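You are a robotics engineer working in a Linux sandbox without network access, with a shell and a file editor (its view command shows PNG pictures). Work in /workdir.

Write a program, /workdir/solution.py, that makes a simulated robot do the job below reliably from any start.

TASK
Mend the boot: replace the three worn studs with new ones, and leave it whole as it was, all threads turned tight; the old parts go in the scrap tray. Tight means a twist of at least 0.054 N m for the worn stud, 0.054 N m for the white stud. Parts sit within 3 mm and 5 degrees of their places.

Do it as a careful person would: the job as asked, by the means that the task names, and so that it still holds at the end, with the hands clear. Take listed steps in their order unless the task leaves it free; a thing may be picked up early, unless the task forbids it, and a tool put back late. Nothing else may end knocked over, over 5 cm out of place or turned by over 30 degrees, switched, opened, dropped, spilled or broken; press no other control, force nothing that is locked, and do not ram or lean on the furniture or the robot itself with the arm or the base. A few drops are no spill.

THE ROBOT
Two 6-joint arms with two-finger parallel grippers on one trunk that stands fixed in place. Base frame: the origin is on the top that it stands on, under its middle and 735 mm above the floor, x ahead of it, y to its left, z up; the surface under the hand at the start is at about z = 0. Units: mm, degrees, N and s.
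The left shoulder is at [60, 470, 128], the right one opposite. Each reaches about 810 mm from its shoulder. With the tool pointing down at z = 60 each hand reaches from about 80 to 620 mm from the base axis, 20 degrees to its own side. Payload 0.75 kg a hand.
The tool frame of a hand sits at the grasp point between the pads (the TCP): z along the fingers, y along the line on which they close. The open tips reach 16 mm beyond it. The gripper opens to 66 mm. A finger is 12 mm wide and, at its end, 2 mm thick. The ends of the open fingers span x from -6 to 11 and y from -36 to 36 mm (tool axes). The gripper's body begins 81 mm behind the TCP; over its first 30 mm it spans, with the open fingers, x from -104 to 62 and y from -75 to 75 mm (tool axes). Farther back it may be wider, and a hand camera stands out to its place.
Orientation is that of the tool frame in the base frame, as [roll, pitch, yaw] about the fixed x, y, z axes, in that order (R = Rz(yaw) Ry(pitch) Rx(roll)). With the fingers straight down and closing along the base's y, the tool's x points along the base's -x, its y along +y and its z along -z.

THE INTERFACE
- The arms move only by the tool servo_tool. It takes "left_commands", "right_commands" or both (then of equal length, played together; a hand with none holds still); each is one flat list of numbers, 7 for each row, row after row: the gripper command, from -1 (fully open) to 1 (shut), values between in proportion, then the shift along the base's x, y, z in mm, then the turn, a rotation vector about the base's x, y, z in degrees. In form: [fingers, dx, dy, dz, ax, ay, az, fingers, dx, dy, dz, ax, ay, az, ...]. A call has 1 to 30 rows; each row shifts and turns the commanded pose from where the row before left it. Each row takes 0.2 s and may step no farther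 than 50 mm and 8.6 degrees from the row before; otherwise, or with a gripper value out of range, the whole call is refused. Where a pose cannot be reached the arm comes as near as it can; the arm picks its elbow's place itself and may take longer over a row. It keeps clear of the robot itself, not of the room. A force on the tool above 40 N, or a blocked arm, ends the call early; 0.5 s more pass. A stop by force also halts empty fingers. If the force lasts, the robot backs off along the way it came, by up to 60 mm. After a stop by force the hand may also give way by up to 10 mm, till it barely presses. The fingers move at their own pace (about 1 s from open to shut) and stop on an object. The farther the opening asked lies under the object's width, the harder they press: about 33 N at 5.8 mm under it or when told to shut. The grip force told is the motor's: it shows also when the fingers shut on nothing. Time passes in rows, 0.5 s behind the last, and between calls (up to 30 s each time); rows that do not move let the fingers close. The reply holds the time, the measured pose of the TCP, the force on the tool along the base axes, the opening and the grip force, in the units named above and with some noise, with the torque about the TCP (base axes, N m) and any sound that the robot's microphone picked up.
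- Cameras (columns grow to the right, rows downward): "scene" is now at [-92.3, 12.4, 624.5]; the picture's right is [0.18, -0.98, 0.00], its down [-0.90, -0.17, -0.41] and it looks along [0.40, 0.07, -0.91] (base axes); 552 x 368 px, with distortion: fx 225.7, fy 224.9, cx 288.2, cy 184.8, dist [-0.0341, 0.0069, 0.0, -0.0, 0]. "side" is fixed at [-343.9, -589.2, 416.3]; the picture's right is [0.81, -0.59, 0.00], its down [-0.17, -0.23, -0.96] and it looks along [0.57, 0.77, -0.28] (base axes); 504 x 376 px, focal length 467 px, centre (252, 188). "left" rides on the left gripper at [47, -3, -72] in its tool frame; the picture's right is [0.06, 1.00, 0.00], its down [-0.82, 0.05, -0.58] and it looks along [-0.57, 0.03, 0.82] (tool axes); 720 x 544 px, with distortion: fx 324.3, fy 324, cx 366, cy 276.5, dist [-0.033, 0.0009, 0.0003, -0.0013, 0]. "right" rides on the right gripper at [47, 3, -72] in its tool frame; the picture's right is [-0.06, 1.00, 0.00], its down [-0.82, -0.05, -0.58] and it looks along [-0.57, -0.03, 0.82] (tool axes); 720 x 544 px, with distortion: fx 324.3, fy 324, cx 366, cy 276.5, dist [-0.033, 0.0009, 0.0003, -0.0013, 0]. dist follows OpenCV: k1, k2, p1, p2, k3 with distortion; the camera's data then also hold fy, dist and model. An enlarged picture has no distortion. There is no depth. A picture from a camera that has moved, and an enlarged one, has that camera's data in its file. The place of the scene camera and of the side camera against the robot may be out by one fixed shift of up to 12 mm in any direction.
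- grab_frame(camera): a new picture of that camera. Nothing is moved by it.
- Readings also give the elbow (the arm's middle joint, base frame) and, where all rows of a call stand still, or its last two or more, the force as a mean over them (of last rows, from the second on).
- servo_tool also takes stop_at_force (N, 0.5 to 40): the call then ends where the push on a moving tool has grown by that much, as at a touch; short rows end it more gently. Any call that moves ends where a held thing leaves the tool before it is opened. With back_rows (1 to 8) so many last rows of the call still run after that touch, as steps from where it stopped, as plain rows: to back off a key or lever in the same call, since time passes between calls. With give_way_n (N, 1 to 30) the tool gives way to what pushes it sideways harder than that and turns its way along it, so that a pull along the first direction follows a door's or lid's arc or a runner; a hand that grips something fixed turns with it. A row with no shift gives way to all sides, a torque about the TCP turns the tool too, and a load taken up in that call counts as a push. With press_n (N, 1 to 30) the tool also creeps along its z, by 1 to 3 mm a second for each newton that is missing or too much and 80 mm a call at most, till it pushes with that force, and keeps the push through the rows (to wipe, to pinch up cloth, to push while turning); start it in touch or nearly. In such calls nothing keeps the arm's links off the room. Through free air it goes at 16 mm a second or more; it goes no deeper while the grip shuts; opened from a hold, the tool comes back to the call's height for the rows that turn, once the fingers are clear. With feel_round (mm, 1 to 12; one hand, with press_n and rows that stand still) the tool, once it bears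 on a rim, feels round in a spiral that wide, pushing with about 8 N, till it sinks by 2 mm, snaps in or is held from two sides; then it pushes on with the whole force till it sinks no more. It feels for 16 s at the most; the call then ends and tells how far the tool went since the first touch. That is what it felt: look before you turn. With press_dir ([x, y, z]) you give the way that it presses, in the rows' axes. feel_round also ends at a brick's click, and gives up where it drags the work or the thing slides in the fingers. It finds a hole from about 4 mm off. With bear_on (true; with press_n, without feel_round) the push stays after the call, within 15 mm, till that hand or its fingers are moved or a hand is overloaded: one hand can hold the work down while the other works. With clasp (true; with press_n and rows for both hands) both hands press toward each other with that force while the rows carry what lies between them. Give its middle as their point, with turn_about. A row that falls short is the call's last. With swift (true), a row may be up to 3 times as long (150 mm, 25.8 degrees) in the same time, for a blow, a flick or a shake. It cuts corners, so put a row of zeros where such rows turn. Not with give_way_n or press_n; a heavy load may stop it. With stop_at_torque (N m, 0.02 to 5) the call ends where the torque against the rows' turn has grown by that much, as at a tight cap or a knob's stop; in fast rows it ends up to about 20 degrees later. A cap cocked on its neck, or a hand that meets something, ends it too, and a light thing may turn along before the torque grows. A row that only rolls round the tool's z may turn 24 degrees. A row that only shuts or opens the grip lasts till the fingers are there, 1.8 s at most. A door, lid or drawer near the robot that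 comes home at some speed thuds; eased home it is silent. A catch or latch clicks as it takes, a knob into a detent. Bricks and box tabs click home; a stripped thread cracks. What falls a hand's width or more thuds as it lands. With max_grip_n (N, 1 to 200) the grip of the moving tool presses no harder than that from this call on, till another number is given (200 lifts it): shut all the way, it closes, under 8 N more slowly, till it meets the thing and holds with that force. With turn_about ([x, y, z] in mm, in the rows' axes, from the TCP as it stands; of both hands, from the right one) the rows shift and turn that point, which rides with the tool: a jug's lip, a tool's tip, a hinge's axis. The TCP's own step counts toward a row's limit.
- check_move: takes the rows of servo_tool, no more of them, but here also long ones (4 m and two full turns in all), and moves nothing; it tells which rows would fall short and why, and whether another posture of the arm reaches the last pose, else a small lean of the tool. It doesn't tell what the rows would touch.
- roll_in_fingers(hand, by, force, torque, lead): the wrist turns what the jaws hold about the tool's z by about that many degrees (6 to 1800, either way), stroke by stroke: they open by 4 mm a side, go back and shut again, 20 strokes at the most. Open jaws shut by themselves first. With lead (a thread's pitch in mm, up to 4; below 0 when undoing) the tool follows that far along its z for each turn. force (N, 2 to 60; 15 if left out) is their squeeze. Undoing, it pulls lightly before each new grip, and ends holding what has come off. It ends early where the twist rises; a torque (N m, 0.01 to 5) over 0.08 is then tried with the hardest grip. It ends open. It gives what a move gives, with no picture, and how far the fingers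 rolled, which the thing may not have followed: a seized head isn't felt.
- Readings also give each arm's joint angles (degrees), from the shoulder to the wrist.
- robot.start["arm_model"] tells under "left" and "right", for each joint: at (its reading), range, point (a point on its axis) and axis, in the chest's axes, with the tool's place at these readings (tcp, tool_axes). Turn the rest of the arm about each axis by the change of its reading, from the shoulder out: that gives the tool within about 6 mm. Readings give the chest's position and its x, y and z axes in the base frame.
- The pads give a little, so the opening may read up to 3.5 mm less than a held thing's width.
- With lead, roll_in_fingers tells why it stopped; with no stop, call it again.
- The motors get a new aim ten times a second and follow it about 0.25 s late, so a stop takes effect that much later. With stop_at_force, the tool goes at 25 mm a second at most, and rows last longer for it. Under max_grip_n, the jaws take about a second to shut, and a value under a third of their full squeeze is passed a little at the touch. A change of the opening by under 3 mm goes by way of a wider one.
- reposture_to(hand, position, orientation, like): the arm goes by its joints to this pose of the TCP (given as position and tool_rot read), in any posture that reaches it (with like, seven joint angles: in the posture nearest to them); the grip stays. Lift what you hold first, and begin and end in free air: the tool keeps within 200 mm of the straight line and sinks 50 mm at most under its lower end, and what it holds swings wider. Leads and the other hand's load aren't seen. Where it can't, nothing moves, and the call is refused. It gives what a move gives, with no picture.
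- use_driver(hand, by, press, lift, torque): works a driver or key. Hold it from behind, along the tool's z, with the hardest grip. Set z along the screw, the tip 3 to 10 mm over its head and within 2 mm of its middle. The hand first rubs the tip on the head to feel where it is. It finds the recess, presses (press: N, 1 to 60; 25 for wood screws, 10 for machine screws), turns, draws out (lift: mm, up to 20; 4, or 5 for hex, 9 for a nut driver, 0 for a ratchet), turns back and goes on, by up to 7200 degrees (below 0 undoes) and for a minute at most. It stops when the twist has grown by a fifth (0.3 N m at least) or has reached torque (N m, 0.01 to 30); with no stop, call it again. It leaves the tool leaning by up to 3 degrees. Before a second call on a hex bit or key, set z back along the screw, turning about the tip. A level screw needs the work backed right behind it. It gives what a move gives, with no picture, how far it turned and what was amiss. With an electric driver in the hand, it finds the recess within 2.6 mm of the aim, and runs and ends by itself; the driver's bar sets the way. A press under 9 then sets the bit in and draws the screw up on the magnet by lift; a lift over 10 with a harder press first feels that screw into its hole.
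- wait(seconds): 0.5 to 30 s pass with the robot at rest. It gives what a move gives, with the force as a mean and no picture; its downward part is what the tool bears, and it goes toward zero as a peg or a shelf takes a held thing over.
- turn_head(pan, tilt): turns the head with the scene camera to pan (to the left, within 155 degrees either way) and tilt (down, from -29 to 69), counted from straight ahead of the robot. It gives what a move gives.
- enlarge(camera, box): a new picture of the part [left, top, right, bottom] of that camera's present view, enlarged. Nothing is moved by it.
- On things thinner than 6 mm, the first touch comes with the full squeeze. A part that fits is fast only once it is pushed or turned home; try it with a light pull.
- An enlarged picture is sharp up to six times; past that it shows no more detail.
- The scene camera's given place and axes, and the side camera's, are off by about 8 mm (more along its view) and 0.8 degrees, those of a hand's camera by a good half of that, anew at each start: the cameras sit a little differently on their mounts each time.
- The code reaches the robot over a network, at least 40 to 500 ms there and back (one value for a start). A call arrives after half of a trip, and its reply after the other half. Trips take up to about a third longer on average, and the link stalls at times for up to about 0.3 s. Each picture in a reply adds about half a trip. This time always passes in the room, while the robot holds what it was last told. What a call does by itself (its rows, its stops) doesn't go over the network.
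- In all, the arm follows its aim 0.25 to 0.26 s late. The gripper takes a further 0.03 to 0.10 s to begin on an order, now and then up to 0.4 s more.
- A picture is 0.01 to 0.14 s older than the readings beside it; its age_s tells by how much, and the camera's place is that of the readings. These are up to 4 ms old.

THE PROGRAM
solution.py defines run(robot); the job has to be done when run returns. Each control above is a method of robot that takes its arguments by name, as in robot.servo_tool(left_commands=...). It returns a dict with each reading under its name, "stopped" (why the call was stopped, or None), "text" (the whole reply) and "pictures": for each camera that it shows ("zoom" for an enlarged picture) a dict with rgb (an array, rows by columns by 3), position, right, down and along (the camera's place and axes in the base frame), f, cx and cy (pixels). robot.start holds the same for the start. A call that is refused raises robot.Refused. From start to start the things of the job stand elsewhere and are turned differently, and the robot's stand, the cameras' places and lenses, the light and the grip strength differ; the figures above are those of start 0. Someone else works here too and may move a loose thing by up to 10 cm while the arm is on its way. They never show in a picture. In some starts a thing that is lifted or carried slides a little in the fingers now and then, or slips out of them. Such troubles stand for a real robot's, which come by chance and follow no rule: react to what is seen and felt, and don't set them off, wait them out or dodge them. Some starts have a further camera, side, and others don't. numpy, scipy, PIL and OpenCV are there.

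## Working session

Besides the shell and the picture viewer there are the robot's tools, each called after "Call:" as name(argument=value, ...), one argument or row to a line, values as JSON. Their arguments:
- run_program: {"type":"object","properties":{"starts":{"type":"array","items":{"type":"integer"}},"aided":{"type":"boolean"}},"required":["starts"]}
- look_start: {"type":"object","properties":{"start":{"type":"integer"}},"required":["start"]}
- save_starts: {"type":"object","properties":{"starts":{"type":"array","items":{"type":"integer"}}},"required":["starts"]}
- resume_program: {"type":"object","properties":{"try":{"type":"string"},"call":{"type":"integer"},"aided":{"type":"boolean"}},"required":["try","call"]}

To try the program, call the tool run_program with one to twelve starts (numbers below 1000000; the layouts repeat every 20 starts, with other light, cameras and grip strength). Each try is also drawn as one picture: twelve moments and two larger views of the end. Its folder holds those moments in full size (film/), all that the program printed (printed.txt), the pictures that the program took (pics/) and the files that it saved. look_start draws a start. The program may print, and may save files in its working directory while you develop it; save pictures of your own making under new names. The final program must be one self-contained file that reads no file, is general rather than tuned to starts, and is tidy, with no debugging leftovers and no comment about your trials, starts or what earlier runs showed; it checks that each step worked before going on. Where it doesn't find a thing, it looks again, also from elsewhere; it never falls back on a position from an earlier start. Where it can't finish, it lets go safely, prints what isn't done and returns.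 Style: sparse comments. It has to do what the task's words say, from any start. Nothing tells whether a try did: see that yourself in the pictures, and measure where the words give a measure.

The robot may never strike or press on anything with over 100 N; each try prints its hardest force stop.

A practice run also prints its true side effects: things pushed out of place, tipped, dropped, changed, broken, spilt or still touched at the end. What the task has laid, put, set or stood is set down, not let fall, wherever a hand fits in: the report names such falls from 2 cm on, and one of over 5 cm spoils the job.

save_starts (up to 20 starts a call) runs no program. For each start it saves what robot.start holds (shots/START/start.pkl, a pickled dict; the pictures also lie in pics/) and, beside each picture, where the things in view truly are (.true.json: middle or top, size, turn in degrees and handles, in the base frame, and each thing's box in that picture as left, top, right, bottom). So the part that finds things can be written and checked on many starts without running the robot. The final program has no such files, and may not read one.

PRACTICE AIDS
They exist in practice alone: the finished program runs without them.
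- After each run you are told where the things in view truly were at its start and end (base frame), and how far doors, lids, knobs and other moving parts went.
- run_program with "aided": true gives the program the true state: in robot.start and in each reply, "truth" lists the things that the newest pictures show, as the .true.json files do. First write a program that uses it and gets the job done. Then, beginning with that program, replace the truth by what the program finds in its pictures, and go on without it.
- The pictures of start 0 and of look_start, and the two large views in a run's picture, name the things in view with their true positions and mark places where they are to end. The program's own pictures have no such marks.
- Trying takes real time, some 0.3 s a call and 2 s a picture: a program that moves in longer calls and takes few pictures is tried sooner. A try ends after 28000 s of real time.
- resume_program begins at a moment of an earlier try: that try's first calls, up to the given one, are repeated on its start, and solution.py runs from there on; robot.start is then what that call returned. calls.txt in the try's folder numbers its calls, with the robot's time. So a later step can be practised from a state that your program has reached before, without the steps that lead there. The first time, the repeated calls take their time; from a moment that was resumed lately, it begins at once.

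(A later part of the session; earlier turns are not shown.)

Call:
run_program(
  starts=[0,7,9,11,15,16,22,43],
  aided=true,
)

```text
start 0: the program ran to its end; ended at 1115 s after 681 calls; force stops 0; side effects: none; picture: runs/022_start0/film.png
truly, at the start (base frame, mm): white stud middle [147.0, -161.0, 31.0], turned -90.0 degrees; white stud middle [186.0, -48.0, 140.0], turned -90.0 degrees; white stud middle [128.0, 10.0, 140.0], turned -90.0 degrees; white stud middle [147.0, -208.0, 31.0], turned -90.0 degrees; white stud middle [147.0, -255.0, 31.0], turned -90.0 degrees; white stud middle [178.0, 140.0, 140.0], turned -90.0 degrees; worn stud middle [134.0, -48.0, 137.0], turned -90.0 degrees; worn stud middle [186.0, 10.0, 137.0], turned -90.0 degrees; worn stud middle [135.0, 140.0, 137.0], turned -90.0 degrees; scrap tray top [157.0, 287.0, 12.0], turned -87.0 degrees; boot stand middle [157.0, 42.0, 71.0], turned -90.0 degrees; stud leaflet middle [419.0, -56.0, 133.0], turned -99.0 degrees; stud block middle [147.0, -208.0, 16.0], turned -90.0 degrees; red work board middle [157.0, 42.0, 4.0], turned -90.0 degrees; scrap tray middle [157.0, 287.0, 19.0], turned -87.0 degrees
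truly, at the end (base frame, mm): white stud middle [185.0, 8.0, 140.0], turned -123.0 degrees; white stud middle [185.0, -50.0, 140.0], turned -90.0 degrees; white stud middle [127.0, 8.0, 140.0], turned -90.0 degrees; white stud middle [133.0, -50.0, 140.0], turned 78.0 degrees; white stud middle [135.0, 138.0, 140.0], turned 164.0 degrees; white stud middle [178.0, 138.0, 140.0], turned -90.0 degrees; worn stud middle [173.0, 277.0, 21.0], turned 167.0 degrees; worn stud middle [162.0, 310.0, 20.0], turned 91.0 degrees; worn stud middle [149.0, 286.0, 20.0], turned 121.0 degrees; scrap tray top [157.0, 286.0, 12.0], turned -87.0 degrees; scrap tray middle [157.0, 286.0, 19.0], turned -87.0 degrees; stud block middle [147.0, -208.0, 16.0], turned -90.0 degrees; stud leaflet middle [419.0, -56.0, 133.0], turned -99.0 degrees

stroke -3 0.04 15.4 0.03 [-0.71 -0.52  0.29] 1061.2 [('white', [185.0, 8.0, 140.0], -92.0, 0)]
stroke -2 0.04 15.4 -0.04 [-0.66 -0.52  0.29] 1062.2 [('white', [185.0, 8.0, 140.0], -95.0, 0)]
stroke -3 0.03 15.4 0.09 [-0.66 -0.52  0.29] 1063.2 [('white', [185.0, 8.0, 140.0], -98.0, 0)]
stroke -3 0.02 15.4 0.08 [-0.64 -0.5   0.29] 1064.2 [('white', [185.0, 8.0, 140.0], -101.0, 0)]
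stroke -3 0.01 15.4 0.06 [-0.61 -0.58  0.29] 1065.2 [('white', [185.0, 8.0, 140.0], -104.0, 0)]
stroke -3 0.0 15.4 0.09 [-0.58 -0.56  0.29] 1066.2 [('white', [185.0, 8.0, 140.0], -107.0, 0)]
stroke -3 0.0 15.4 0.08 [-0.65 -0.57  0.29] 1067.2 [('white', [185.0, 8.0, 140.0], -109.0, 0)]
stroke -3 0.0 15.4 0.12 [-0.64 -0.56  0.29] 1068.3 [('white', [185.0, 8.0, 140.0], -112.0, 0)]
stroke -3 0.0 15.4 0.08 [-0.61 -0.57  0.29] 1069.3 [('white', [185.0, 8.0, 140.0], -115.0, 0)]
stroke 301 0.0 29.3 -0.01 [-1.05 -2.35 -0.91] 1074.7 [('white', [185.0, 8.0, 140.0], -115.0, 0)]
   settled 6 [ 0.06  0.56  1.21 -0.26  0.46 -0.22]
look right boot [-0.07  0.41 -0.3  -0.05 -0.13 -0.12] 0.69 -> [-0.44  1.14 -0.91] [-2.3  -0.22  3.39]
      pic 83
   settled 9 [-0.18  0.76  1.81 -0.32  0.74 -0.1 ]
closed 15.4 20.5 [ 1.42  1.26  2.01 -0.07  0.54 -0.09] -24.39 0.0 [('white', [185.0, 8.0, 140.0], -115.0, 0)]
stroke -2 0.0 15.4 0.11 [-1.24 -1.24  1.3 ] 1098.7 [('white', [185.0, 8.0, 140.0], -117.0, 0)]
stroke -3 0.0 15.4 0.15 [-1.23 -1.16  1.3 ] 1099.7 [('white', [185.0, 8.0, 140.0], -120.0, 0)]
stroke -1 0.0 15.4 0.13 [-1.32 -1.15  1.3 ] 1100.7 [('white', [185.0, 8.0, 140.0], -121.0, 0)]
stroke -3 0.0 15.4 0.2 [-1.44 -1.08  1.3 ] 1101.7 [('white', [185.0, 8.0, 140.0], -123.0, 0)]
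stroke -1 0.0 15.4 0.21 [-1.43 -1.18  1.3 ] 1102.8 [('white', [185.0, 8.0, 140.0], -123.0, 0)]
checkpoint 18 time 1103.8

== step None [('new', True), ('new', True), ('new', True), ('new', True), ('new', True), ('new', True)]
look right boot [ 1.11  0.74  0.53  0.27 -0.27 -0.43] 0.98 -> [ 0.68  1.88 -0.38] [-2.04 -0.49  2.95]
      pic 84
   colour [-23. -90.] new [0.66 0.69 0.69] [0.58 0.6  0.58] 1.01
   colour [ 29. -90.] new [0.67 0.7  0.7 ] [0.49 0.53 0.55] 1.04
   colour [-29. -32.] new [0.6  0.62 0.61] [0.8  0.84 0.88] 0.94
   colour [ 29. -32.] new [0.69 0.69 0.68] [0.45 0.5  0.54] 0.81
   colour [-21.5  98. ] new [0.77 0.8  0.81] [0.72 0.76 0.81] 1.01
   colour [21.5 98. ] new [0.74 0.77 0.76] [0.75 0.8  0.84] 0.94

== step None [('new', True), ('new', True), ('new', True), ('new', True), ('new', True), ('new', True)]

start 7: the program ran to its end; ended at 1054 s after 536 calls; force stops 1, the hardest at 40 N; side effects: none; picture: runs/022_start7/film.png
truly, at the start (base frame, mm): white stud middle [247.0, -161.0, 31.0], turned -90.0 degrees; white stud middle [286.0, -48.0, 140.0], turned -90.0 degrees; white stud middle [228.0, 10.0, 140.0], turned -90.0 degrees; white stud middle [247.0, -208.0, 31.0], turned -90.0 degrees; white stud middle [247.0, -255.0, 31.0], turned -90.0 degrees; white stud middle [278.0, 140.0, 140.0], turned -90.0 degrees; worn stud middle [234.0, -48.0, 137.0], turned -90.0 degrees; worn stud middle [286.0, 10.0, 137.0], turned -90.0 degrees; worn stud middle [235.0, 140.0, 137.0], turned -90.0 degrees; scrap tray top [384.0, 110.0, 9.0], turned -76.0 degrees; boot stand middle [257.0, 42.0, 71.0], turned -90.0 degrees; stud block middle [247.0, -208.0, 16.0], turned -90.0 degrees; red work board middle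 [257.0, 42.0, 4.0], turned -90.0 degrees; scrap tray middle [385.0, 110.0, 16.0], turned -76.0 degrees; stud leaflet middle [567.0, 112.0, 133.0], turned -93.0 degrees
truly, at the end (base frame, mm): white stud middle [286.0, 10.0, 140.0], turned -121.0 degrees; white stud middle [286.0, -48.0, 140.0], turned -90.0 degrees; white stud middle [228.0, 10.0, 140.0], turned -90.0 degrees; white stud middle [234.0, -48.0, 140.0], turned -179.0 degrees; white stud middle [235.0, 140.0, 140.0], turned -69.0 degrees; white stud middle [278.0, 140.0, 140.0], turned -90.0 degrees; worn stud middle [404.0, 95.0, 15.0], turned 116.0 degrees; worn stud middle [408.0, 141.0, 15.0], turned 86.0 degrees; worn stud middle [399.0, 117.0, 16.0], turned 126.0 degrees; scrap tray top [384.0, 110.0, 9.0], turned -76.0 degrees; stud block middle [247.0, -208.0, 16.0], turned -90.0 degrees; scrap tray middle [385.0, 110.0, 16.0], turned -76.0 degrees; boot stand middle [257.0, 42.0, 71.0], turned -90.0 degrees
0, 141.0], -174.0, 0)]
stroke -261 0.13 15.4 -0.02 [-1.9   0.45  3.47] 1019.2 [('white', [286.0, 10.0, 140.0], -75.0, 0)]
stroke -3 0.12 15.4 0.05 [-1.8   0.45  3.47] 1020.5 [('white', [286.0, 10.0, 140.0], -78.0, 0)]
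stroke -3 0.11 15.4 0.01 [-1.77  0.56  3.47] 1021.8 [('white', [286.0, 10.0, 140.0], -82.0, 0)]
stroke -3 0.1 15.4 0.05 [-1.72  0.57  3.47] 1023.1 [('white', [286.0, 10.0, 140.0], -85.0, 0)]
stroke -3 0.09 15.4 -0.01 [-1.61  0.5   3.47] 1024.5 [('white', [286.0, 10.0, 140.0], -87.0, 0)]
stroke -3 0.08 15.4 0.04 [-1.59  0.61  3.47] 1025.8 [('white', [286.0, 10.0, 140.0], -91.0, 0)]
stroke -3 0.08 15.4 0.04 [-1.55  0.64  3.47] 1027.2 [('white', [286.0, 10.0, 140.0], -94.0, 0)]
stroke -3 0.07 15.4 0.03 [-1.54  0.54  3.47] 1028.5 [('white', [286.0, 10.0, 140.0], -96.0, 0)]
stroke -3 0.06 15.4 0.06 [-1.39  0.64  3.47] 1029.8 [('white', [286.0, 10.0, 140.0], -100.0, 0)]
stroke -3 0.05 15.4 0.05 [-1.39  0.67  3.47] 1031.2 [('white', [286.0, 10.0, 140.0], -103.0, 0)]
stroke -3 0.04 15.4 0.07 [-1.38  0.68  3.47] 1032.5 [('white', [286.0, 10.0, 140.0], -105.0, 0)]
stroke -3 0.04 15.4 0.09 [-1.23  0.67  3.47] 1033.8 [('white', [286.0, 10.0, 140.0], -108.0, 0)]
stroke -3 0.03 15.4 0.14 [-1.22  0.57  3.47] 1035.1 [('white', [286.0, 10.0, 140.0], -111.0, 0)]
stroke -3 0.02 15.4 0.12 [-1.19  0.58  3.47] 1036.5 [('white', [286.0, 10.0, 140.0], -114.0, 0)]
stroke -3 0.01 15.4 0.13 [-1.16  0.59  3.47] 1037.8 [('white', [286.0, 10.0, 140.0], -117.0, 0)]
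stroke -3 0.0 15.4 0.12 [-1.02  0.57  3.47] 1039.2 [('white', [286.0, 10.0, 140.0], -120.0, 0)]
stroke -2 0.0 15.4 0.19 [-1.    0.57  3.47] 1040.5 [('white', [286.0, 10.0, 140.0], -121.0, 0)]
stroke -1 0.0 15.6 0.22 [-1.09  0.56  3.57] 1041.8 [('white', [286.0, 10.0, 140.0], -121.0, 0)]
checkpoint 17 time 1043.2

== step None [('new', True), ('new', True), ('new', True), ('new', True), ('new', True), ('new', True)]
look right boot [ 0.79  0.07  0.24  0.06  0.11 -0.8 ] 0.96 -> [0.79 0.04 0.51] [-0.54 -1.77 -0.1 ]
      pic 74
   colour [-23. -90.] new [0.73 0.74 0.72] [0.71 0.74 0.75] 0.88
   colour [ 29. -90.] new [0.62 0.66 0.68] [0.29 0.33 0.34] 1.03
   colour [-29. -32.] new [0.68 0.71 0.71] [0.81 0.86 0.92] 1.01
   colour [ 29. -32.] new [0.61 0.65 0.67] [0.34 0.38 0.39] 0.96
   colour [-21.5  98. ] new [0.71 0.76 0.78] [0.73 0.79 0.84] 1.16
   colour [21.5 98. ] new [0.71 0.76 0.77] [0.71 0.79 0.85] 1.1

== step None [('new', True), ('new', True), ('new', True), ('new', True), ('new', True), ('new', True)]

start 9: the program ran to its end; ended at 758 s after 443 calls; force stops 0; side effects: boot stud4 is still touched; picture: runs/022_start9/film.png
truly, at the start (base frame, mm): white stud middle [297.0, -161.0, 31.0], turned -90.0 degrees; white stud middle [336.0, -48.0, 140.0], turned -90.0 degrees; white stud middle [278.0, 10.0, 140.0], turned -90.0 degrees; white stud middle [297.0, -208.0, 31.0], turned -90.0 degrees; white stud middle [297.0, -255.0, 31.0], turned -90.0 degrees; white stud middle [328.0, 140.0, 140.0], turned -90.0 degrees; worn stud middle [284.0, -48.0, 137.0], turned -90.0 degrees; worn stud middle [336.0, 10.0, 137.0], turned -90.0 degrees; worn stud middle [285.0, 140.0, 137.0], turned -90.0 degrees; scrap tray top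 [307.0, 287.0, 12.0], turned -87.0 degrees; boot stand middle [307.0, 42.0, 71.0], turned -90.0 degrees; stud block middle [297.0, -208.0, 16.0], turned -90.0 degrees; red work board middle [307.0, 42.0, 4.0], turned -90.0 degrees; scrap tray middle [307.0, 287.0, 19.0], turned -87.0 degrees; stud leaflet middle [587.0, 139.0, 133.0], turned -101.0 degrees
truly, at the end (base frame, mm): white stud middle [297.0, -161.0, 31.0], turned -90.0 degrees; white stud middle [336.0, -48.0, 140.0], turned -90.0 degrees; white stud middle [278.0, 10.0, 140.0], turned -90.0 degrees; white stud middle [297.0, -208.0, 31.0], turned -90.0 degrees; white stud middle [287.0, 139.0, 185.0], turned 94.0 degrees; white stud middle [328.0, 140.0, 140.0], turned -90.0 degrees; worn stud middle [324.0, 270.0, 20.0], turned -120.0 degrees; worn stud middle [302.0, 301.0, 21.0], turned 112.0 degrees; worn stud middle [295.0, 272.0, 20.0], turned -156.0 degrees; scrap tray top [307.0, 287.0, 12.0], turned -87.0 degrees; boot stand middle [307.0, 42.0, 71.0], turned -90.0 degrees; red work board middle [307.0, 42.0, 4.0], turned -90.0 degrees; scrap tray middle [307.0, 287.0, 19.0], turned -87.0 degrees; stud leaflet middle [587.0, 139.0, 133.0], turned -101.0 degrees; stud block middle [297.0, -208.0, 16.0], turned -90.0 degrees
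2.53]
      pic 63
   colour [-21.5  98. ] None [-0.17 -0.18 -0.22] [-0.12 -0.12 -0.18] -0.28
TROUBLE: a seat of the boot does not hold what it should
      run:458 > work:444 > advance:414 > start_thread:305 > hover:141
      at 747.8 [284.88 135.4  190.63] [('white', [297.0, -161.0, 31.0], -90.0, 0), ('white', [336.0, -48.0, 140.0], -90.0, 0), ('white', [278.0, 10.0, 140.0], -90.0, 0), ('white', [297.0, -208.0, 31.0], -90.0, 0), ('white', [287.0, 140.0, 186.0], 94.0, 1), ('white', [328.0, 140.0, 140.0], -90.0, 0), ('worn ', [324.0, 270.0, 20.0], -120.0, 37), ('worn ', [302.0, 301.0, 21.0], 112.0, 0), ('worn ', [295.0, 272.0, 20.0], -156.0, 37)]
checkpoint 14 time 747.8
      HELD 749.1 w 15.2 slide,tilt (np.float64(-2.0), 1) [284.78 135.5  190.53]
   push 8.0 11.9 15.2
   push 8.0 13.5 15.2
   load (np.float64(0.0), 0) [-1.04 -0.01  1.91  0.01  1.71 -0.42] 0.7 [ 0.83  0.01 11.15] 1.4
look left boot [ 1.85  0.07  1.64 -0.06  0.01 -0.  ] 1.0 -> [ 4.33 -2.33  1.37] [ 2.74 -1.68  2.52]
      pic 64
   colour [-23. -90.] None [0.11 0.1  0.07] [ 0.58  0.44 -0.26] 0.02
   colour [ 29. -90.] new [0.58 0.61 0.58] [0.5  0.52 0.49] 0.86
   colour [-29. -32.] new [0.66 0.7  0.7 ] [0.7  0.73 0.74] 1.06
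   colour [ 29. -32.] None [-0.   -0.04 -0.11] [ 0.42  0.25 -0.35] -0.37
   colour [-21.5  98. ] None [-0.07 -0.08 -0.16] [ 0.45  0.28 -0.42] -0.34
   colour [21.5 98. ] new [0.64 0.66 0.67] [0.66 0.68 0.7 ] 0.88

== step ('left', 'new') [(None, False), ('new', True), ('new', True), (None, False), (None, False), ('new', True)]
      HELD 756.6 w 15.2 slide,tilt (np.float64(0.1), 1) [287.13 134.77 204.67]
   load (np.float64(0.75), 0) [-0.64 -0.05  0.91  0.01 -0.42  0.05] 0.75 [ 0.51  0.05 12.87] -0.7
look left boot [-2.83  2.11  0.02 -0.04  0.01 -0.02] 0.59 -> [ 1.5  -0.22  1.38] [ 2.7  -1.67  2.5 ]
      pic 65
   colour [-21.5  98. ] None [-0.18 -0.19 -0.2 ] [-0.13 -0.14 -0.17] -0.2
TROUBLE: a seat of the boot does not hold what it should
      run:458 > work:444 > advance:414 > start_thread:305 > hover:141
      at 758.1 [284.3  137.58 191.28] [('white', [297.0, -161.0, 31.0], -90.0, 0), ('white', [336.0, -48.0, 140.0], -90.0, 0), ('white', [278.0, 10.0, 140.0], -90.0, 0), ('white', [297.0, -208.0, 31.0], -90.0, 0), ('white', [287.0, 139.0, 185.0], 94.0, 1), ('white', [328.0, 140.0, 140.0], -90.0, 0), ('worn ', [324.0, 270.0, 20.0], -120.0, 37), ('worn ', [302.0, 301.0, 21.0], 112.0, 0), ('worn ', [295.0, 272.0, 20.0], -156.0, 37)]
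checkpoint 15 time 758.1
NOT DONE

start 11: the program ran to its end; ended at 1350 s after 757 calls; force stops 0; side effects: none; picture: runs/022_start11/film.png
truly, at the start (base frame, mm): white stud middle [147.0, -211.0, 31.0], turned -90.0 degrees; white stud middle [186.0, -98.0, 140.0], turned -90.0 degrees; white stud middle [128.0, -40.0, 140.0], turned -90.0 degrees; white stud middle [147.0, -258.0, 31.0], turned -90.0 degrees; white stud middle [147.0, -305.0, 31.0], turned -90.0 degrees; white stud middle [178.0, 90.0, 140.0], turned -90.0 degrees; worn stud middle [134.0, -98.0, 137.0], turned -90.0 degrees; worn stud middle [186.0, -40.0, 137.0], turned -90.0 degrees; worn stud middle [135.0, 90.0, 137.0], turned -90.0 degrees; scrap tray top [157.0, 237.0, 12.0], turned -87.0 degrees; stud block middle [147.0, -258.0, 16.0], turned -90.0 degrees; stud leaflet middle [483.0, -68.0, 133.0], turned -93.0 degrees; boot stand middle [157.0, -8.0, 71.0], turned -90.0 degrees; red work board middle [157.0, -8.0, 4.0], turned -90.0 degrees; scrap tray middle [157.0, 237.0, 19.0], turned -87.0 degrees
truly, at the end (base frame, mm): white stud middle [185.0, -43.0, 140.0], turned -126.0 degrees; white stud middle [185.0, -101.0, 140.0], turned -90.0 degrees; white stud middle [127.0, -43.0, 140.0], turned -90.0 degrees; white stud middle [133.0, -101.0, 140.0], turned 136.0 degrees; white stud middle [134.0, 87.0, 140.0], turned 98.0 degrees; white stud middle [177.0, 87.0, 140.0], turned -90.0 degrees; worn stud middle [170.0, 221.0, 21.0], turned 163.0 degrees; worn stud middle [149.0, 270.0, 20.0], turned 94.0 degrees; worn stud middle [149.0, 238.0, 21.0], turned 102.0 degrees; scrap tray top [157.0, 237.0, 12.0], turned -87.0 degrees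; stud block middle [148.0, -258.0, 16.0], turned -90.0 degrees; scrap tray middle [157.0, 237.0, 19.0], turned -87.0 degrees
4 15.3 0.07 [-0.86 -0.4   2.46] 1310.4 [('white', [185.0, -43.0, 140.0], -94.0, 0)]
stroke -3 0.03 15.3 0.03 [-0.81 -0.38  2.46] 1311.6 [('white', [185.0, -43.0, 140.0], -97.0, 0)]
stroke -3 0.03 15.3 0.03 [-0.74 -0.47  2.46] 1312.8 [('white', [185.0, -43.0, 140.0], -100.0, 0)]
stroke -3 0.02 15.3 0.05 [-0.69 -0.46  2.46] 1313.9 [('white', [185.0, -43.0, 140.0], -103.0, 0)]
stroke -3 0.01 15.3 0.06 [-0.67 -0.47  2.46] 1315.1 [('white', [185.0, -43.0, 140.0], -106.0, 0)]
stroke -3 0.0 15.3 0.08 [-0.82 -0.26  2.46] 1316.3 [('white', [185.0, -43.0, 140.0], -109.0, 0)]
stroke -3 0.0 15.3 0.08 [-0.87 -0.27  2.46] 1317.4 [('white', [185.0, -43.0, 140.0], -112.0, 0)]
stroke -3 0.0 15.3 0.06 [-0.83 -0.27  2.46] 1318.6 [('white', [185.0, -43.0, 140.0], -115.0, 0)]
stroke -2 0.0 15.3 0.09 [-0.84 -0.26  2.46] 1319.8 [('white', [185.0, -43.0, 140.0], -118.0, 0)]
stroke 300 0.0 29.2 -0.01 [ 0.03 -2.37  1.45] 1325.9 [('white', [185.0, -43.0, 140.0], -118.0, 0)]
   settled 2 [-0.08  0.28  0.65 -0.84  0.16 -0.29]
look right boot [ 0.24  0.45  0.22  0.07 -0.12 -0.01] 0.7 -> [ 0.51  0.66 -1.94] [ 1.71 -1.42  3.04]
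      pic 88
   settled 0 [-0.32 -0.17  0.44 -0.9   0.29 -0.28]
closed 15.3 19.6 [-0.72 -0.17  0.54 -0.86  0.43 -0.38] -27.54 0.0 [('white', [185.0, -43.0, 140.0], -118.0, 0)]
stroke -2 0.0 15.3 0.14 [0.83 0.41 2.77] 1332.3 [('white', [185.0, -43.0, 140.0], -120.0, 0)]
stroke -3 0.0 15.3 0.1 [0.84 0.28 2.67] 1333.5 [('white', [185.0, -43.0, 140.0], -122.0, 0)]
stroke -3 0.0 15.3 0.1 [0.88 0.26 2.67] 1334.7 [('white', [185.0, -43.0, 140.0], -125.0, 0)]
stroke -2 0.0 15.3 0.17 [0.65 0.14 2.67] 1335.8 [('white', [185.0, -43.0, 140.0], -126.0, 0)]
stroke -2 0.0 15.6 0.28 [0.71 0.13 2.67] 1337.0 [('white', [185.0, -43.0, 140.0], -126.0, 0)]
checkpoint 19 time 1338.2

== step None [('new', True), ('new', True), ('new', True), ('new', True), ('new', True), ('new', True)]
look right boot [ 0.45  1.83  0.38  0.14  0.96 -0.34] 1.0 -> [ 0.96  2.49 -1.55] [ 1.87 -0.47  2.69]
      pic 89
   colour [-23. -90.] new [0.73 0.75 0.74] [0.58 0.6  0.6 ] 0.98
   colour [ 29. -90.] new [0.73 0.76 0.77] [0.64 0.68 0.69] 1.14
   colour [-29. -32.] new [0.68 0.68 0.65] [0.75 0.77 0.77] 0.87
   colour [ 29. -32.] new [0.73 0.74 0.76] [0.46 0.49 0.51] 1.05
   colour [-21.5  98. ] new [0.86 0.9  0.91] [0.85 0.89 0.92] 1.13
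   colour [21.5 98. ] new [0.8  0.83 0.87] [0.86 0.91 0.95] 1.14

== step None [('new', True), ('new', True), ('new', True), ('new', True), ('new', True), ('new', True)]

start 15: the program ran to its end; ended at 979 s after 558 calls; force stops 0; side effects: none; picture: runs/022_start15/film.png
truly, at the start (base frame, mm): white stud middle [197.0, -161.0, 31.0], turned -90.0 degrees; white stud middle [236.0, -48.0, 140.0], turned -90.0 degrees; white stud middle [178.0, 10.0, 140.0], turned -90.0 degrees; white stud middle [197.0, -208.0, 31.0], turned -90.0 degrees; white stud middle [197.0, -255.0, 31.0], turned -90.0 degrees; white stud middle [228.0, 140.0, 140.0], turned -90.0 degrees; worn stud middle [184.0, -48.0, 137.0], turned -90.0 degrees; worn stud middle [236.0, 10.0, 137.0], turned -90.0 degrees; worn stud middle [185.0, 140.0, 137.0], turned -90.0 degrees; scrap tray top [223.0, 236.0, 12.0], turned 178.0 degrees; boot stand middle [207.0, 42.0, 71.0], turned -90.0 degrees; scrap tray middle [223.0, 236.0, 19.0], turned 178.0 degrees; stud block middle [197.0, -208.0, 16.0], turned -90.0 degrees; red work board middle [207.0, 42.0, 4.0], turned -90.0 degrees; stud leaflet middle [493.0, 32.0, 133.0], turned -83.0 degrees
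truly, at the end (base frame, mm): white stud middle [235.0, 8.0, 140.0], turned -114.0 degrees; white stud middle [235.0, -50.0, 140.0], turned -90.0 degrees; white stud middle [177.0, 8.0, 140.0], turned -90.0 degrees; white stud middle [183.0, -50.0, 140.0], turned -172.0 degrees; white stud middle [185.0, 138.0, 140.0], turned 161.0 degrees; white stud middle [228.0, 138.0, 140.0], turned -90.0 degrees; worn stud middle [202.0, 254.0, 21.0], turned 18.0 degrees; worn stud middle [225.0, 250.0, 20.0], turned -165.0 degrees; worn stud middle [248.0, 252.0, 21.0], turned -170.0 degrees; scrap tray top [223.0, 236.0, 12.0], turned 178.0 degrees; scrap tray middle [223.0, 236.0, 19.0], turned 178.0 degrees; stud block middle [197.0, -208.0, 16.0], turned -90.0 degrees; boot stand middle [206.0, 40.0, 71.0], turned -90.0 degrees
  settled 0 [-0.23  0.6   0.08 -0.11  0.33 -0.18]
closed 15.4 19.3 [ 0.57  0.1   0.28 -0.25  0.34 -0.18] -18.92 0.85 [('white', [235.0, 8.0, 141.0], -169.0, 0)]
stroke -262 0.13 15.4 0.04 [-1.23 -0.14  2.62] 950.2 [('white', [235.0, 8.0, 140.0], -71.0, 0)]
stroke -3 0.12 15.4 0.0 [-1.22 -0.14  2.62] 951.4 [('white', [235.0, 8.0, 140.0], -75.0, 0)]
stroke -3 0.11 15.4 0.04 [-1.2  -0.09  2.62] 952.5 [('white', [235.0, 8.0, 140.0], -78.0, 0)]
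stroke -3 0.1 15.4 0.05 [-1.19 -0.09  2.62] 953.6 [('white', [235.0, 8.0, 140.0], -81.0, 0)]
stroke -3 0.09 15.4 0.06 [-1.15 -0.07  2.62] 954.7 [('white', [235.0, 8.0, 140.0], -84.0, 0)]
stroke -3 0.08 15.4 -0.0 [-1.14 -0.15  2.62] 955.8 [('white', [235.0, 8.0, 140.0], -87.0, 0)]
stroke -3 0.08 15.4 0.03 [-1.12 -0.15  2.62] 956.9 [('white', [235.0, 8.0, 140.0], -89.0, 0)]
stroke -3 0.07 15.4 0.05 [-1.11 -0.13  2.62] 958.0 [('white', [235.0, 8.0, 140.0], -93.0, 0)]
stroke -3 0.06 15.4 0.07 [-1.06 -0.13  2.62] 959.1 [('white', [235.0, 8.0, 140.0], -96.0, 0)]
stroke -3 0.05 15.4 0.07 [-1.05 -0.11  2.62] 960.2 [('white', [235.0, 8.0, 140.0], -98.0, 0)]
stroke -3 0.04 15.4 0.05 [-1.03 -0.1   2.62] 961.3 [('white', [235.0, 8.0, 140.0], -101.0, 0)]
stroke -3 0.04 15.4 0.08 [-1.01 -0.21  2.62] 962.4 [('white', [235.0, 8.0, 140.0], -104.0, 0)]
stroke -3 0.03 15.4 0.13 [-0.99 -0.1   2.62] 963.5 [('white', [235.0, 8.0, 140.0], -107.0, 0)]
stroke -3 0.02 15.4 0.15 [-1.07 -0.19  2.62] 964.6 [('white', [235.0, 8.0, 140.0], -110.0, 0)]
stroke -3 0.01 15.4 0.12 [-1.04 -0.19  2.62] 965.8 [('white', [235.0, 8.0, 140.0], -113.0, 0)]
stroke -3 0.0 15.4 0.22 [-1.02 -0.18  2.62] 966.9 [('white', [235.0, 8.0, 140.0], -114.0, 0)]
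stroke -1 0.0 15.4 0.26 [-0.99 -0.19  2.62] 968.0 [('white', [235.0, 8.0, 140.0], -114.0, 0)]
checkpoint 17 time 969.1

== step None [('new', True), ('new', True), ('new', True), ('new', True), ('new', True), ('new', True)]
look right boot [ 1.46 -1.01  0.28  0.06 -0.76  0.35] 0.97 -> [0.98 2.31 3.9 ] [1.97 1.12 1.93]
      pic 73
   colour [-23. -90.] new [0.79 0.81 0.77] [0.75 0.78 0.76] 0.88
   colour [ 29. -90.] new [0.75 0.79 0.78] [0.52 0.56 0.55] 1.05
   colour [-29. -32.] new [0.74 0.77 0.74] [0.85 0.89 0.91] 0.89
   colour [ 29. -32.] new [0.71 0.73 0.73] [0.61 0.66 0.66] 0.87
   colour [-21.5  98. ] new [0.84 0.88 0.84] [0.87 0.91 0.92] 1.01
   colour [21.5 98. ] new [0.83 0.85 0.84] [0.9  0.94 0.95] 1.11

== step None [('new', True), ('new', True), ('new', True), ('new', True), ('new', True), ('new', True)]

start 16: the program ran to its end; ended at 1067 s after 669 calls; force stops 0; side effects: none; picture: runs/022_start16/film.png
truly, at the start (base frame, mm): white stud middle [297.0, -211.0, 31.0], turned -90.0 degrees; white stud middle [336.0, -98.0, 140.0], turned -90.0 degrees; white stud middle [278.0, -40.0, 140.0], turned -90.0 degrees; white stud middle [297.0, -258.0, 31.0], turned -90.0 degrees; white stud middle [297.0, -305.0, 31.0], turned -90.0 degrees; white stud middle [328.0, 90.0, 140.0], turned -90.0 degrees; worn stud middle [284.0, -98.0, 137.0], turned -90.0 degrees; worn stud middle [336.0, -40.0, 137.0], turned -90.0 degrees; worn stud middle [285.0, 90.0, 137.0], turned -90.0 degrees; scrap tray top [307.0, 237.0, 12.0], turned -87.0 degrees; boot stand middle [307.0, -8.0, 71.0], turned -90.0 degrees; stud block middle [297.0, -258.0, 16.0], turned -90.0 degrees; red work board middle [307.0, -8.0, 4.0], turned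 -90.0 degrees; scrap tray middle [307.0, 237.0, 19.0], turned -87.0 degrees; stud leaflet middle [572.0, 80.0, 133.0], turned -91.0 degrees
truly, at the end (base frame, mm): white stud middle [335.0, -39.0, 140.0], turned -123.0 degrees; white stud middle [335.0, -97.0, 140.0], turned -90.0 degrees; white stud middle [277.0, -39.0, 140.0], turned -90.0 degrees; white stud middle [284.0, 91.0, 140.0], turned 86.0 degrees; white stud middle [283.0, -97.0, 140.0], turned 119.0 degrees; white stud middle [327.0, 91.0, 140.0], turned -90.0 degrees; worn stud middle [325.0, 229.0, 20.0], turned 164.0 degrees; worn stud middle [298.0, 263.0, 20.0], turned 166.0 degrees; worn stud middle [296.0, 227.0, 21.0], turned 15.0 degrees; scrap tray top [307.0, 237.0, 12.0], turned -87.0 degrees; stud block middle [297.0, -258.0, 16.0], turned -90.0 degrees; scrap tray middle [307.0, 237.0, 19.0], turned -87.0 degrees
]
stroke -261 0.13 15.4 0.01 [-0.68  0.15  2.85] 1040.0 [('white', [335.0, -39.0, 140.0], -77.0, 0)]
stroke -3 0.12 15.4 0.01 [-0.67  0.18  2.85] 1041.0 [('white', [335.0, -39.0, 140.0], -80.0, 0)]
stroke -3 0.11 15.4 0.02 [-0.62  0.31  2.85] 1041.9 [('white', [335.0, -39.0, 140.0], -83.0, 0)]
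stroke -3 0.1 15.4 0.06 [-0.68  0.2   2.85] 1042.9 [('white', [335.0, -39.0, 140.0], -86.0, 0)]
stroke -3 0.09 15.4 -0.01 [-0.58  0.23  2.85] 1043.9 [('white', [335.0, -39.0, 140.0], -89.0, 0)]
stroke -3 0.08 15.4 0.07 [-0.66  0.2   2.85] 1044.9 [('white', [335.0, -39.0, 140.0], -92.0, 0)]
stroke -3 0.08 15.4 0.04 [-0.56  0.23  2.85] 1045.9 [('white', [335.0, -39.0, 140.0], -95.0, 0)]
stroke -3 0.07 15.4 0.04 [-0.49  0.33  2.75] 1046.9 [('white', [335.0, -39.0, 140.0], -99.0, 0)]
stroke -3 0.06 15.4 0.06 [-0.48  0.33  2.75] 1047.9 [('white', [335.0, -39.0, 140.0], -101.0, 0)]
stroke -3 0.05 15.4 0.07 [-0.56  0.34  2.75] 1048.9 [('white', [335.0, -39.0, 140.0], -104.0, 0)]
stroke -3 0.04 15.4 0.08 [-0.53  0.35  2.75] 1049.9 [('white', [335.0, -39.0, 140.0], -108.0, 0)]
stroke -3 0.04 15.4 0.11 [-0.51  0.33  2.75] 1050.9 [('white', [335.0, -39.0, 140.0], -110.0, 0)]
stroke -3 0.03 15.4 0.12 [-0.39  0.34  2.75] 1051.9 [('white', [335.0, -39.0, 140.0], -113.0, 0)]
stroke -3 0.02 15.4 0.14 [-0.47  0.32  2.75] 1052.9 [('white', [335.0, -39.0, 140.0], -116.0, 0)]
stroke -2 0.01 15.4 0.13 [-0.47  0.36  2.75] 1053.9 [('white', [335.0, -39.0, 140.0], -118.0, 0)]
stroke -3 0.01 15.4 0.12 [-0.43  0.31  2.75] 1054.9 [('white', [335.0, -39.0, 140.0], -120.0, 0)]
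stroke -3 0.0 15.4 0.12 [-0.44  0.32  2.75] 1055.9 [('white', [335.0, -39.0, 140.0], -123.0, 0)]
stroke -2 0.0 15.4 0.31 [-0.38  0.4   2.65] 1056.9 [('white', [335.0, -39.0, 140.0], -123.0, 0)]
checkpoint 17 time 1057.8

== step None [('new', True), ('new', True), ('new', True), ('new', True), ('new', True), ('new', True)]
look right boot [-0.2   0.58 -0.22 -0.51  0.47 -1.09] 0.99 -> [ 1.27 -1.53 -1.17] [-2.24 -0.7   4.25]
      pic 86
   colour [-23. -90.] new [0.76 0.77 0.75] [0.68 0.71 0.68] 0.91
   colour [ 29. -90.] new [0.68 0.7  0.69] [0.4  0.44 0.45] 0.93
   colour [-29. -32.] new [0.68 0.7  0.68] [0.83 0.87 0.9 ] 0.88
   colour [ 29. -32.] new [0.63 0.68 0.67] [0.39 0.44 0.45] 0.88
   colour [-21.5  98. ] new [0.72 0.76 0.76] [0.8  0.84 0.86] 1.0
   colour [21.5 98. ] new [0.74 0.76 0.74] [0.77 0.8  0.82] 0.86

== step None [('new', True), ('new', True), ('new', True), ('new', True), ('new', True), ('new', True)]

start 22: the program ran to its end; ended at 978 s after 625 calls; force stops 0; side effects: none; picture: runs/022_start22/film.png
truly, at the start (base frame, mm): white stud middle [247.0, -161.0, 31.0], turned -90.0 degrees; white stud middle [286.0, -48.0, 140.0], turned -90.0 degrees; white stud middle [228.0, 10.0, 140.0], turned -90.0 degrees; white stud middle [247.0, -208.0, 31.0], turned -90.0 degrees; white stud middle [247.0, -255.0, 31.0], turned -90.0 degrees; white stud middle [278.0, 140.0, 140.0], turned -90.0 degrees; worn stud middle [234.0, -48.0, 137.0], turned -90.0 degrees; worn stud middle [286.0, 10.0, 137.0], turned -90.0 degrees; worn stud middle [235.0, 140.0, 137.0], turned -90.0 degrees; scrap tray top [257.0, 287.0, 12.0], turned -87.0 degrees; boot stand middle [257.0, 42.0, 71.0], turned -90.0 degrees; stud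 block middle [247.0, -208.0, 16.0], turned -90.0 degrees; red work board middle [257.0, 42.0, 4.0], turned -90.0 degrees; stud leaflet middle [534.0, -20.0, 133.0], turned -80.0 degrees; scrap tray middle [257.0, 287.0, 19.0], turned -87.0 degrees
truly, at the end (base frame, mm): white stud middle [286.0, 9.0, 140.0], turned -117.0 degrees; white stud middle [285.0, -49.0, 140.0], turned -91.0 degrees; white stud middle [228.0, 10.0, 140.0], turned -91.0 degrees; white stud middle [233.0, -48.0, 140.0], turned -174.0 degrees; white stud middle [237.0, 140.0, 140.0], turned 169.0 degrees; white stud middle [280.0, 139.0, 140.0], turned -91.0 degrees; worn stud middle [275.0, 278.0, 21.0], turned 106.0 degrees; worn stud middle [248.0, 319.0, 21.0], turned 109.0 degrees; worn stud middle [251.0, 283.0, 21.0], turned 102.0 degrees; scrap tray top [257.0, 288.0, 12.0], turned -87.0 degrees; scrap tray middle [257.0, 288.0, 19.0], turned -87.0 degrees; stud block middle [247.0, -208.0, 16.0], turned -90.0 degrees; boot stand middle [257.0, 41.0, 71.0], turned -91.0 degrees
  0.11] -19.87 0.85 [('white', [286.0, 9.0, 141.0], -171.0, 0)]
stroke -262 0.13 15.4 0.0 [ 0.01 -1.02  3.1 ] 950.7 [('white', [286.0, 9.0, 140.0], -73.0, 0)]
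stroke -3 0.12 15.4 0.03 [-0.02 -0.96  3.2 ] 951.6 [('white', [286.0, 9.0, 140.0], -76.0, 0)]
stroke -3 0.11 15.4 -0.0 [-0.06 -0.96  3.1 ] 952.6 [('white', [286.0, 9.0, 140.0], -79.0, 0)]
stroke -3 0.1 15.4 0.04 [-0.14 -1.06  3.1 ] 953.6 [('white', [286.0, 9.0, 140.0], -82.0, 0)]
stroke -3 0.09 15.4 0.05 [-0.11 -1.04  3.1 ] 954.5 [('white', [286.0, 9.0, 140.0], -85.0, 0)]
stroke -3 0.08 15.4 0.04 [-0.22 -1.24  3.1 ] 955.5 [('white', [286.0, 9.0, 140.0], -88.0, 0)]
stroke -3 0.08 15.4 0.06 [-0.18 -1.14  3.1 ] 956.7 [('white', [286.0, 9.0, 140.0], -91.0, 0)]
stroke -3 0.07 15.4 0.1 [-0.17 -1.13  3.  ] 957.6 [('white', [286.0, 9.0, 140.0], -94.0, 0)]
stroke -3 0.06 15.4 0.04 [-0.24 -1.11  3.  ] 958.6 [('white', [286.0, 9.0, 140.0], -97.0, 0)]
stroke -3 0.05 15.4 0.02 [-0.2 -1.1  3. ] 959.6 [('white', [286.0, 9.0, 140.0], -100.0, 0)]
stroke -2 0.04 15.4 0.05 [-0.23 -1.2   3.1 ] 960.6 [('white', [286.0, 9.0, 140.0], -103.0, 0)]
stroke -3 0.03 15.4 0.13 [-0.31 -1.22  3.  ] 961.5 [('white', [286.0, 9.0, 140.0], -106.0, 0)]
stroke -3 0.03 15.4 0.12 [-0.29 -1.09  3.  ] 962.5 [('white', [286.0, 9.0, 140.0], -108.0, 0)]
stroke -3 0.02 15.4 0.11 [-0.55 -1.01  2.8 ] 963.5 [('white', [286.0, 9.0, 140.0], -111.0, 0)]
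stroke -3 0.01 15.4 0.13 [-0.62 -1.1   2.8 ] 964.5 [('white', [286.0, 9.0, 140.0], -114.0, 0)]
stroke -3 0.0 15.4 0.11 [-0.59 -1.11  2.8 ] 965.4 [('white', [286.0, 9.0, 140.0], -117.0, 0)]
stroke -2 0.0 15.4 0.21 [-0.55 -0.78  2.8 ] 966.4 [('white', [286.0, 9.0, 140.0], -117.0, 0)]
stroke -1 0.0 15.7 0.25 [-0.71 -0.89  2.8 ] 967.4 [('white', [286.0, 9.0, 140.0], -117.0, 0)]
checkpoint 18 time 968.8

== step None [('new', True), ('new', True), ('new', True), ('new', True), ('new', True), ('new', True)]
look right boot [ 1.25  1.12 -0.12  0.27  0.47 -1.45] 0.95 -> [ 0.41  0.71 -4.22] [-3.65 -3.03  3.09]
      pic 81
   colour [-23. -90.] new [0.68 0.71 0.71] [0.69 0.74 0.73] 0.98
   colour [ 29. -90.] new [0.66 0.7  0.69] [0.34 0.37 0.39] 0.97
   colour [-29. -32.] new [0.67 0.72 0.7 ] [0.76 0.81 0.87] 0.97
   colour [ 29. -32.] new [0.65 0.69 0.7 ] [0.42 0.45 0.47] 0.93
   colour [-21.5  98. ] new [0.67 0.71 0.71] [0.72 0.79 0.84] 1.07
   colour [21.5 98. ] new [0.73 0.77 0.78] [0.73 0.79 0.82] 1.09

== step None [('new', True), ('new', True), ('new', True), ('new', True), ('new', True), ('new', True)]

start 43: the program ran to its end; ended at 1052 s after 637 calls; force stops 0; side effects: none; picture: runs/022_start43/film.png
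truly, at the start (base frame, mm): white stud middle [197.0, -161.0, 31.0], turned -90.0 degrees; white stud middle [236.0, -48.0, 140.0], turned -90.0 degrees; white stud middle [178.0, 10.0, 140.0], turned -90.0 degrees; white stud middle [197.0, -208.0, 31.0], turned -90.0 degrees; white stud middle [197.0, -255.0, 31.0], turned -90.0 degrees; white stud middle [228.0, 140.0, 140.0], turned -90.0 degrees; worn stud middle [184.0, -48.0, 137.0], turned -90.0 degrees; worn stud middle [236.0, 10.0, 137.0], turned -90.0 degrees; worn stud middle [185.0, 140.0, 137.0], turned -90.0 degrees; scrap tray top [207.0, 287.0, 12.0], turned -87.0 degrees; boot stand middle [207.0, 42.0, 71.0], turned -90.0 degrees; stud block middle [197.0, -208.0, 16.0], turned -90.0 degrees; stud leaflet middle [470.0, 39.0, 133.0], turned -97.0 degrees; red work board middle [207.0, 42.0, 4.0], turned -90.0 degrees; scrap tray middle [207.0, 287.0, 19.0], turned -87.0 degrees
truly, at the end (base frame, mm): white stud middle [235.0, 10.0, 140.0], turned -114.0 degrees; white stud middle [235.0, -48.0, 140.0], turned -90.0 degrees; white stud middle [177.0, 10.0, 140.0], turned -90.0 degrees; white stud middle [183.0, -48.0, 140.0], turned 70.0 degrees; white stud middle [185.0, 140.0, 140.0], turned 167.0 degrees; white stud middle [228.0, 140.0, 140.0], turned -90.0 degrees; worn stud middle [214.0, 311.0, 21.0], turned 108.0 degrees; worn stud middle [181.0, 309.0, 20.0], turned 96.0 degrees; worn stud middle [213.0, 276.0, 21.0], turned 102.0 degrees; scrap tray top [206.0, 287.0, 12.0], turned -87.0 degrees; scrap tray middle [206.0, 287.0, 19.0], turned -87.0 degrees; stud block middle [197.0, -208.0, 16.0], turned -90.0 degrees; boot stand middle [206.0, 42.0, 71.0], turned -90.0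 degrees
0, 141.0], -168.0, 0)]
stroke -263 0.13 15.3 -0.01 [-0.81 -0.2   3.37] 1023.6 [('white', [235.0, 10.0, 140.0], -71.0, 0)]
stroke -3 0.12 15.3 0.04 [-0.78 -0.19  3.37] 1024.6 [('white', [235.0, 10.0, 140.0], -74.0, 0)]
stroke -3 0.11 15.3 -0.0 [-0.76 -0.05  3.37] 1025.7 [('white', [235.0, 10.0, 140.0], -78.0, 0)]
stroke -3 0.1 15.3 0.03 [-0.74 -0.02  3.37] 1026.7 [('white', [235.0, 10.0, 140.0], -81.0, 0)]
stroke -3 0.09 15.3 -0.01 [-0.72 -0.02  3.37] 1027.7 [('white', [235.0, 10.0, 140.0], -84.0, 0)]
stroke -3 0.08 15.3 0.01 [-0.7  -0.09  3.27] 1028.7 [('white', [235.0, 10.0, 140.0], -87.0, 0)]
stroke -3 0.08 15.3 0.05 [-0.76 -0.08  3.27] 1029.8 [('white', [235.0, 10.0, 140.0], -90.0, 0)]
stroke -3 0.07 15.3 0.09 [-0.76  0.04  3.27] 1030.8 [('white', [235.0, 10.0, 140.0], -93.0, 0)]
stroke -3 0.06 15.3 0.09 [-0.72  0.05  3.27] 1031.8 [('white', [235.0, 10.0, 140.0], -95.0, 0)]
stroke -3 0.05 15.3 0.1 [-0.69  0.08  3.27] 1032.8 [('white', [235.0, 10.0, 140.0], -99.0, 0)]
stroke -2 0.04 15.3 0.08 [-0.68  0.07  3.27] 1034.0 [('white', [235.0, 10.0, 140.0], -101.0, 0)]
stroke -3 0.03 15.3 0.07 [-0.7   0.12  3.27] 1035.0 [('white', [235.0, 10.0, 140.0], -104.0, 0)]
stroke -3 0.03 15.3 0.15 [-0.66  0.12  3.28] 1036.1 [('white', [235.0, 10.0, 140.0], -107.0, 0)]
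stroke -1 0.02 15.3 0.14 [-0.63  0.12  3.28] 1037.1 [('white', [235.0, 10.0, 140.0], -108.0, 0)]
stroke -3 0.01 15.3 0.11 [-0.62  0.15  3.28] 1038.1 [('white', [235.0, 10.0, 140.0], -111.0, 0)]
stroke -3 0.01 15.3 0.1 [-0.7   0.14  2.98] 1039.1 [('white', [235.0, 10.0, 140.0], -114.0, 0)]
stroke -2 0.0 15.5 0.22 [-0.77  0.14  3.08] 1040.2 [('white', [235.0, 10.0, 140.0], -114.0, 0)]
stroke -1 0.0 15.5 0.26 [-0.74  0.11  3.08] 1041.2 [('white', [235.0, 10.0, 140.0], -114.0, 0)]
checkpoint 19 time 1042.2

== step None [('new', True), ('new', True), ('new', True), ('new', True), ('new', True), ('new', True)]
look right boot [ 1.25  0.33 -0.06  0.13 -1.24 -0.85] 0.98 -> [ 1.11 -0.59  1.71] [-0.99 -1.63  0.36]
      pic 88
   colour [-23. -90.] new [0.71 0.74 0.77] [0.62 0.65 0.63] 1.08
   colour [ 29. -90.] new [0.66 0.68 0.68] [0.45 0.49 0.47] 1.0
   colour [-29. -32.] new [0.7  0.74 0.73] [0.83 0.89 0.95] 0.99
   colour [ 29. -32.] new [0.65 0.68 0.69] [0.57 0.61 0.61] 0.89
   colour [-21.5  98. ] new [0.76 0.81 0.8 ] [0.78 0.85 0.88] 1.09
   colour [21.5 98. ] new [0.75 0.8  0.8 ] [0.76 0.82 0.86] 1.13

== step None [('new', True), ('new', True), ('new', True), ('new', True), ('new', True), ('new', True)]
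```

```bash
cd /workdir; ls runs | tail -12; wc -l dev/p1.py dev/p2.py dev/p3.py dev/dbg.py; cat solution.py
```

```text
019_start1
020_start1
021_start0
021_start1
022_start0
022_start11
022_start15
022_start16
022_start22
022_start43
022_start7
022_start9
  319 dev/p1.py
  353 dev/p2.py
  462 dev/p3.py
   71 dev/dbg.py
 1205 total
import sys; sys.path.insert(0,'/workdir/dev')
from p3 import *
```

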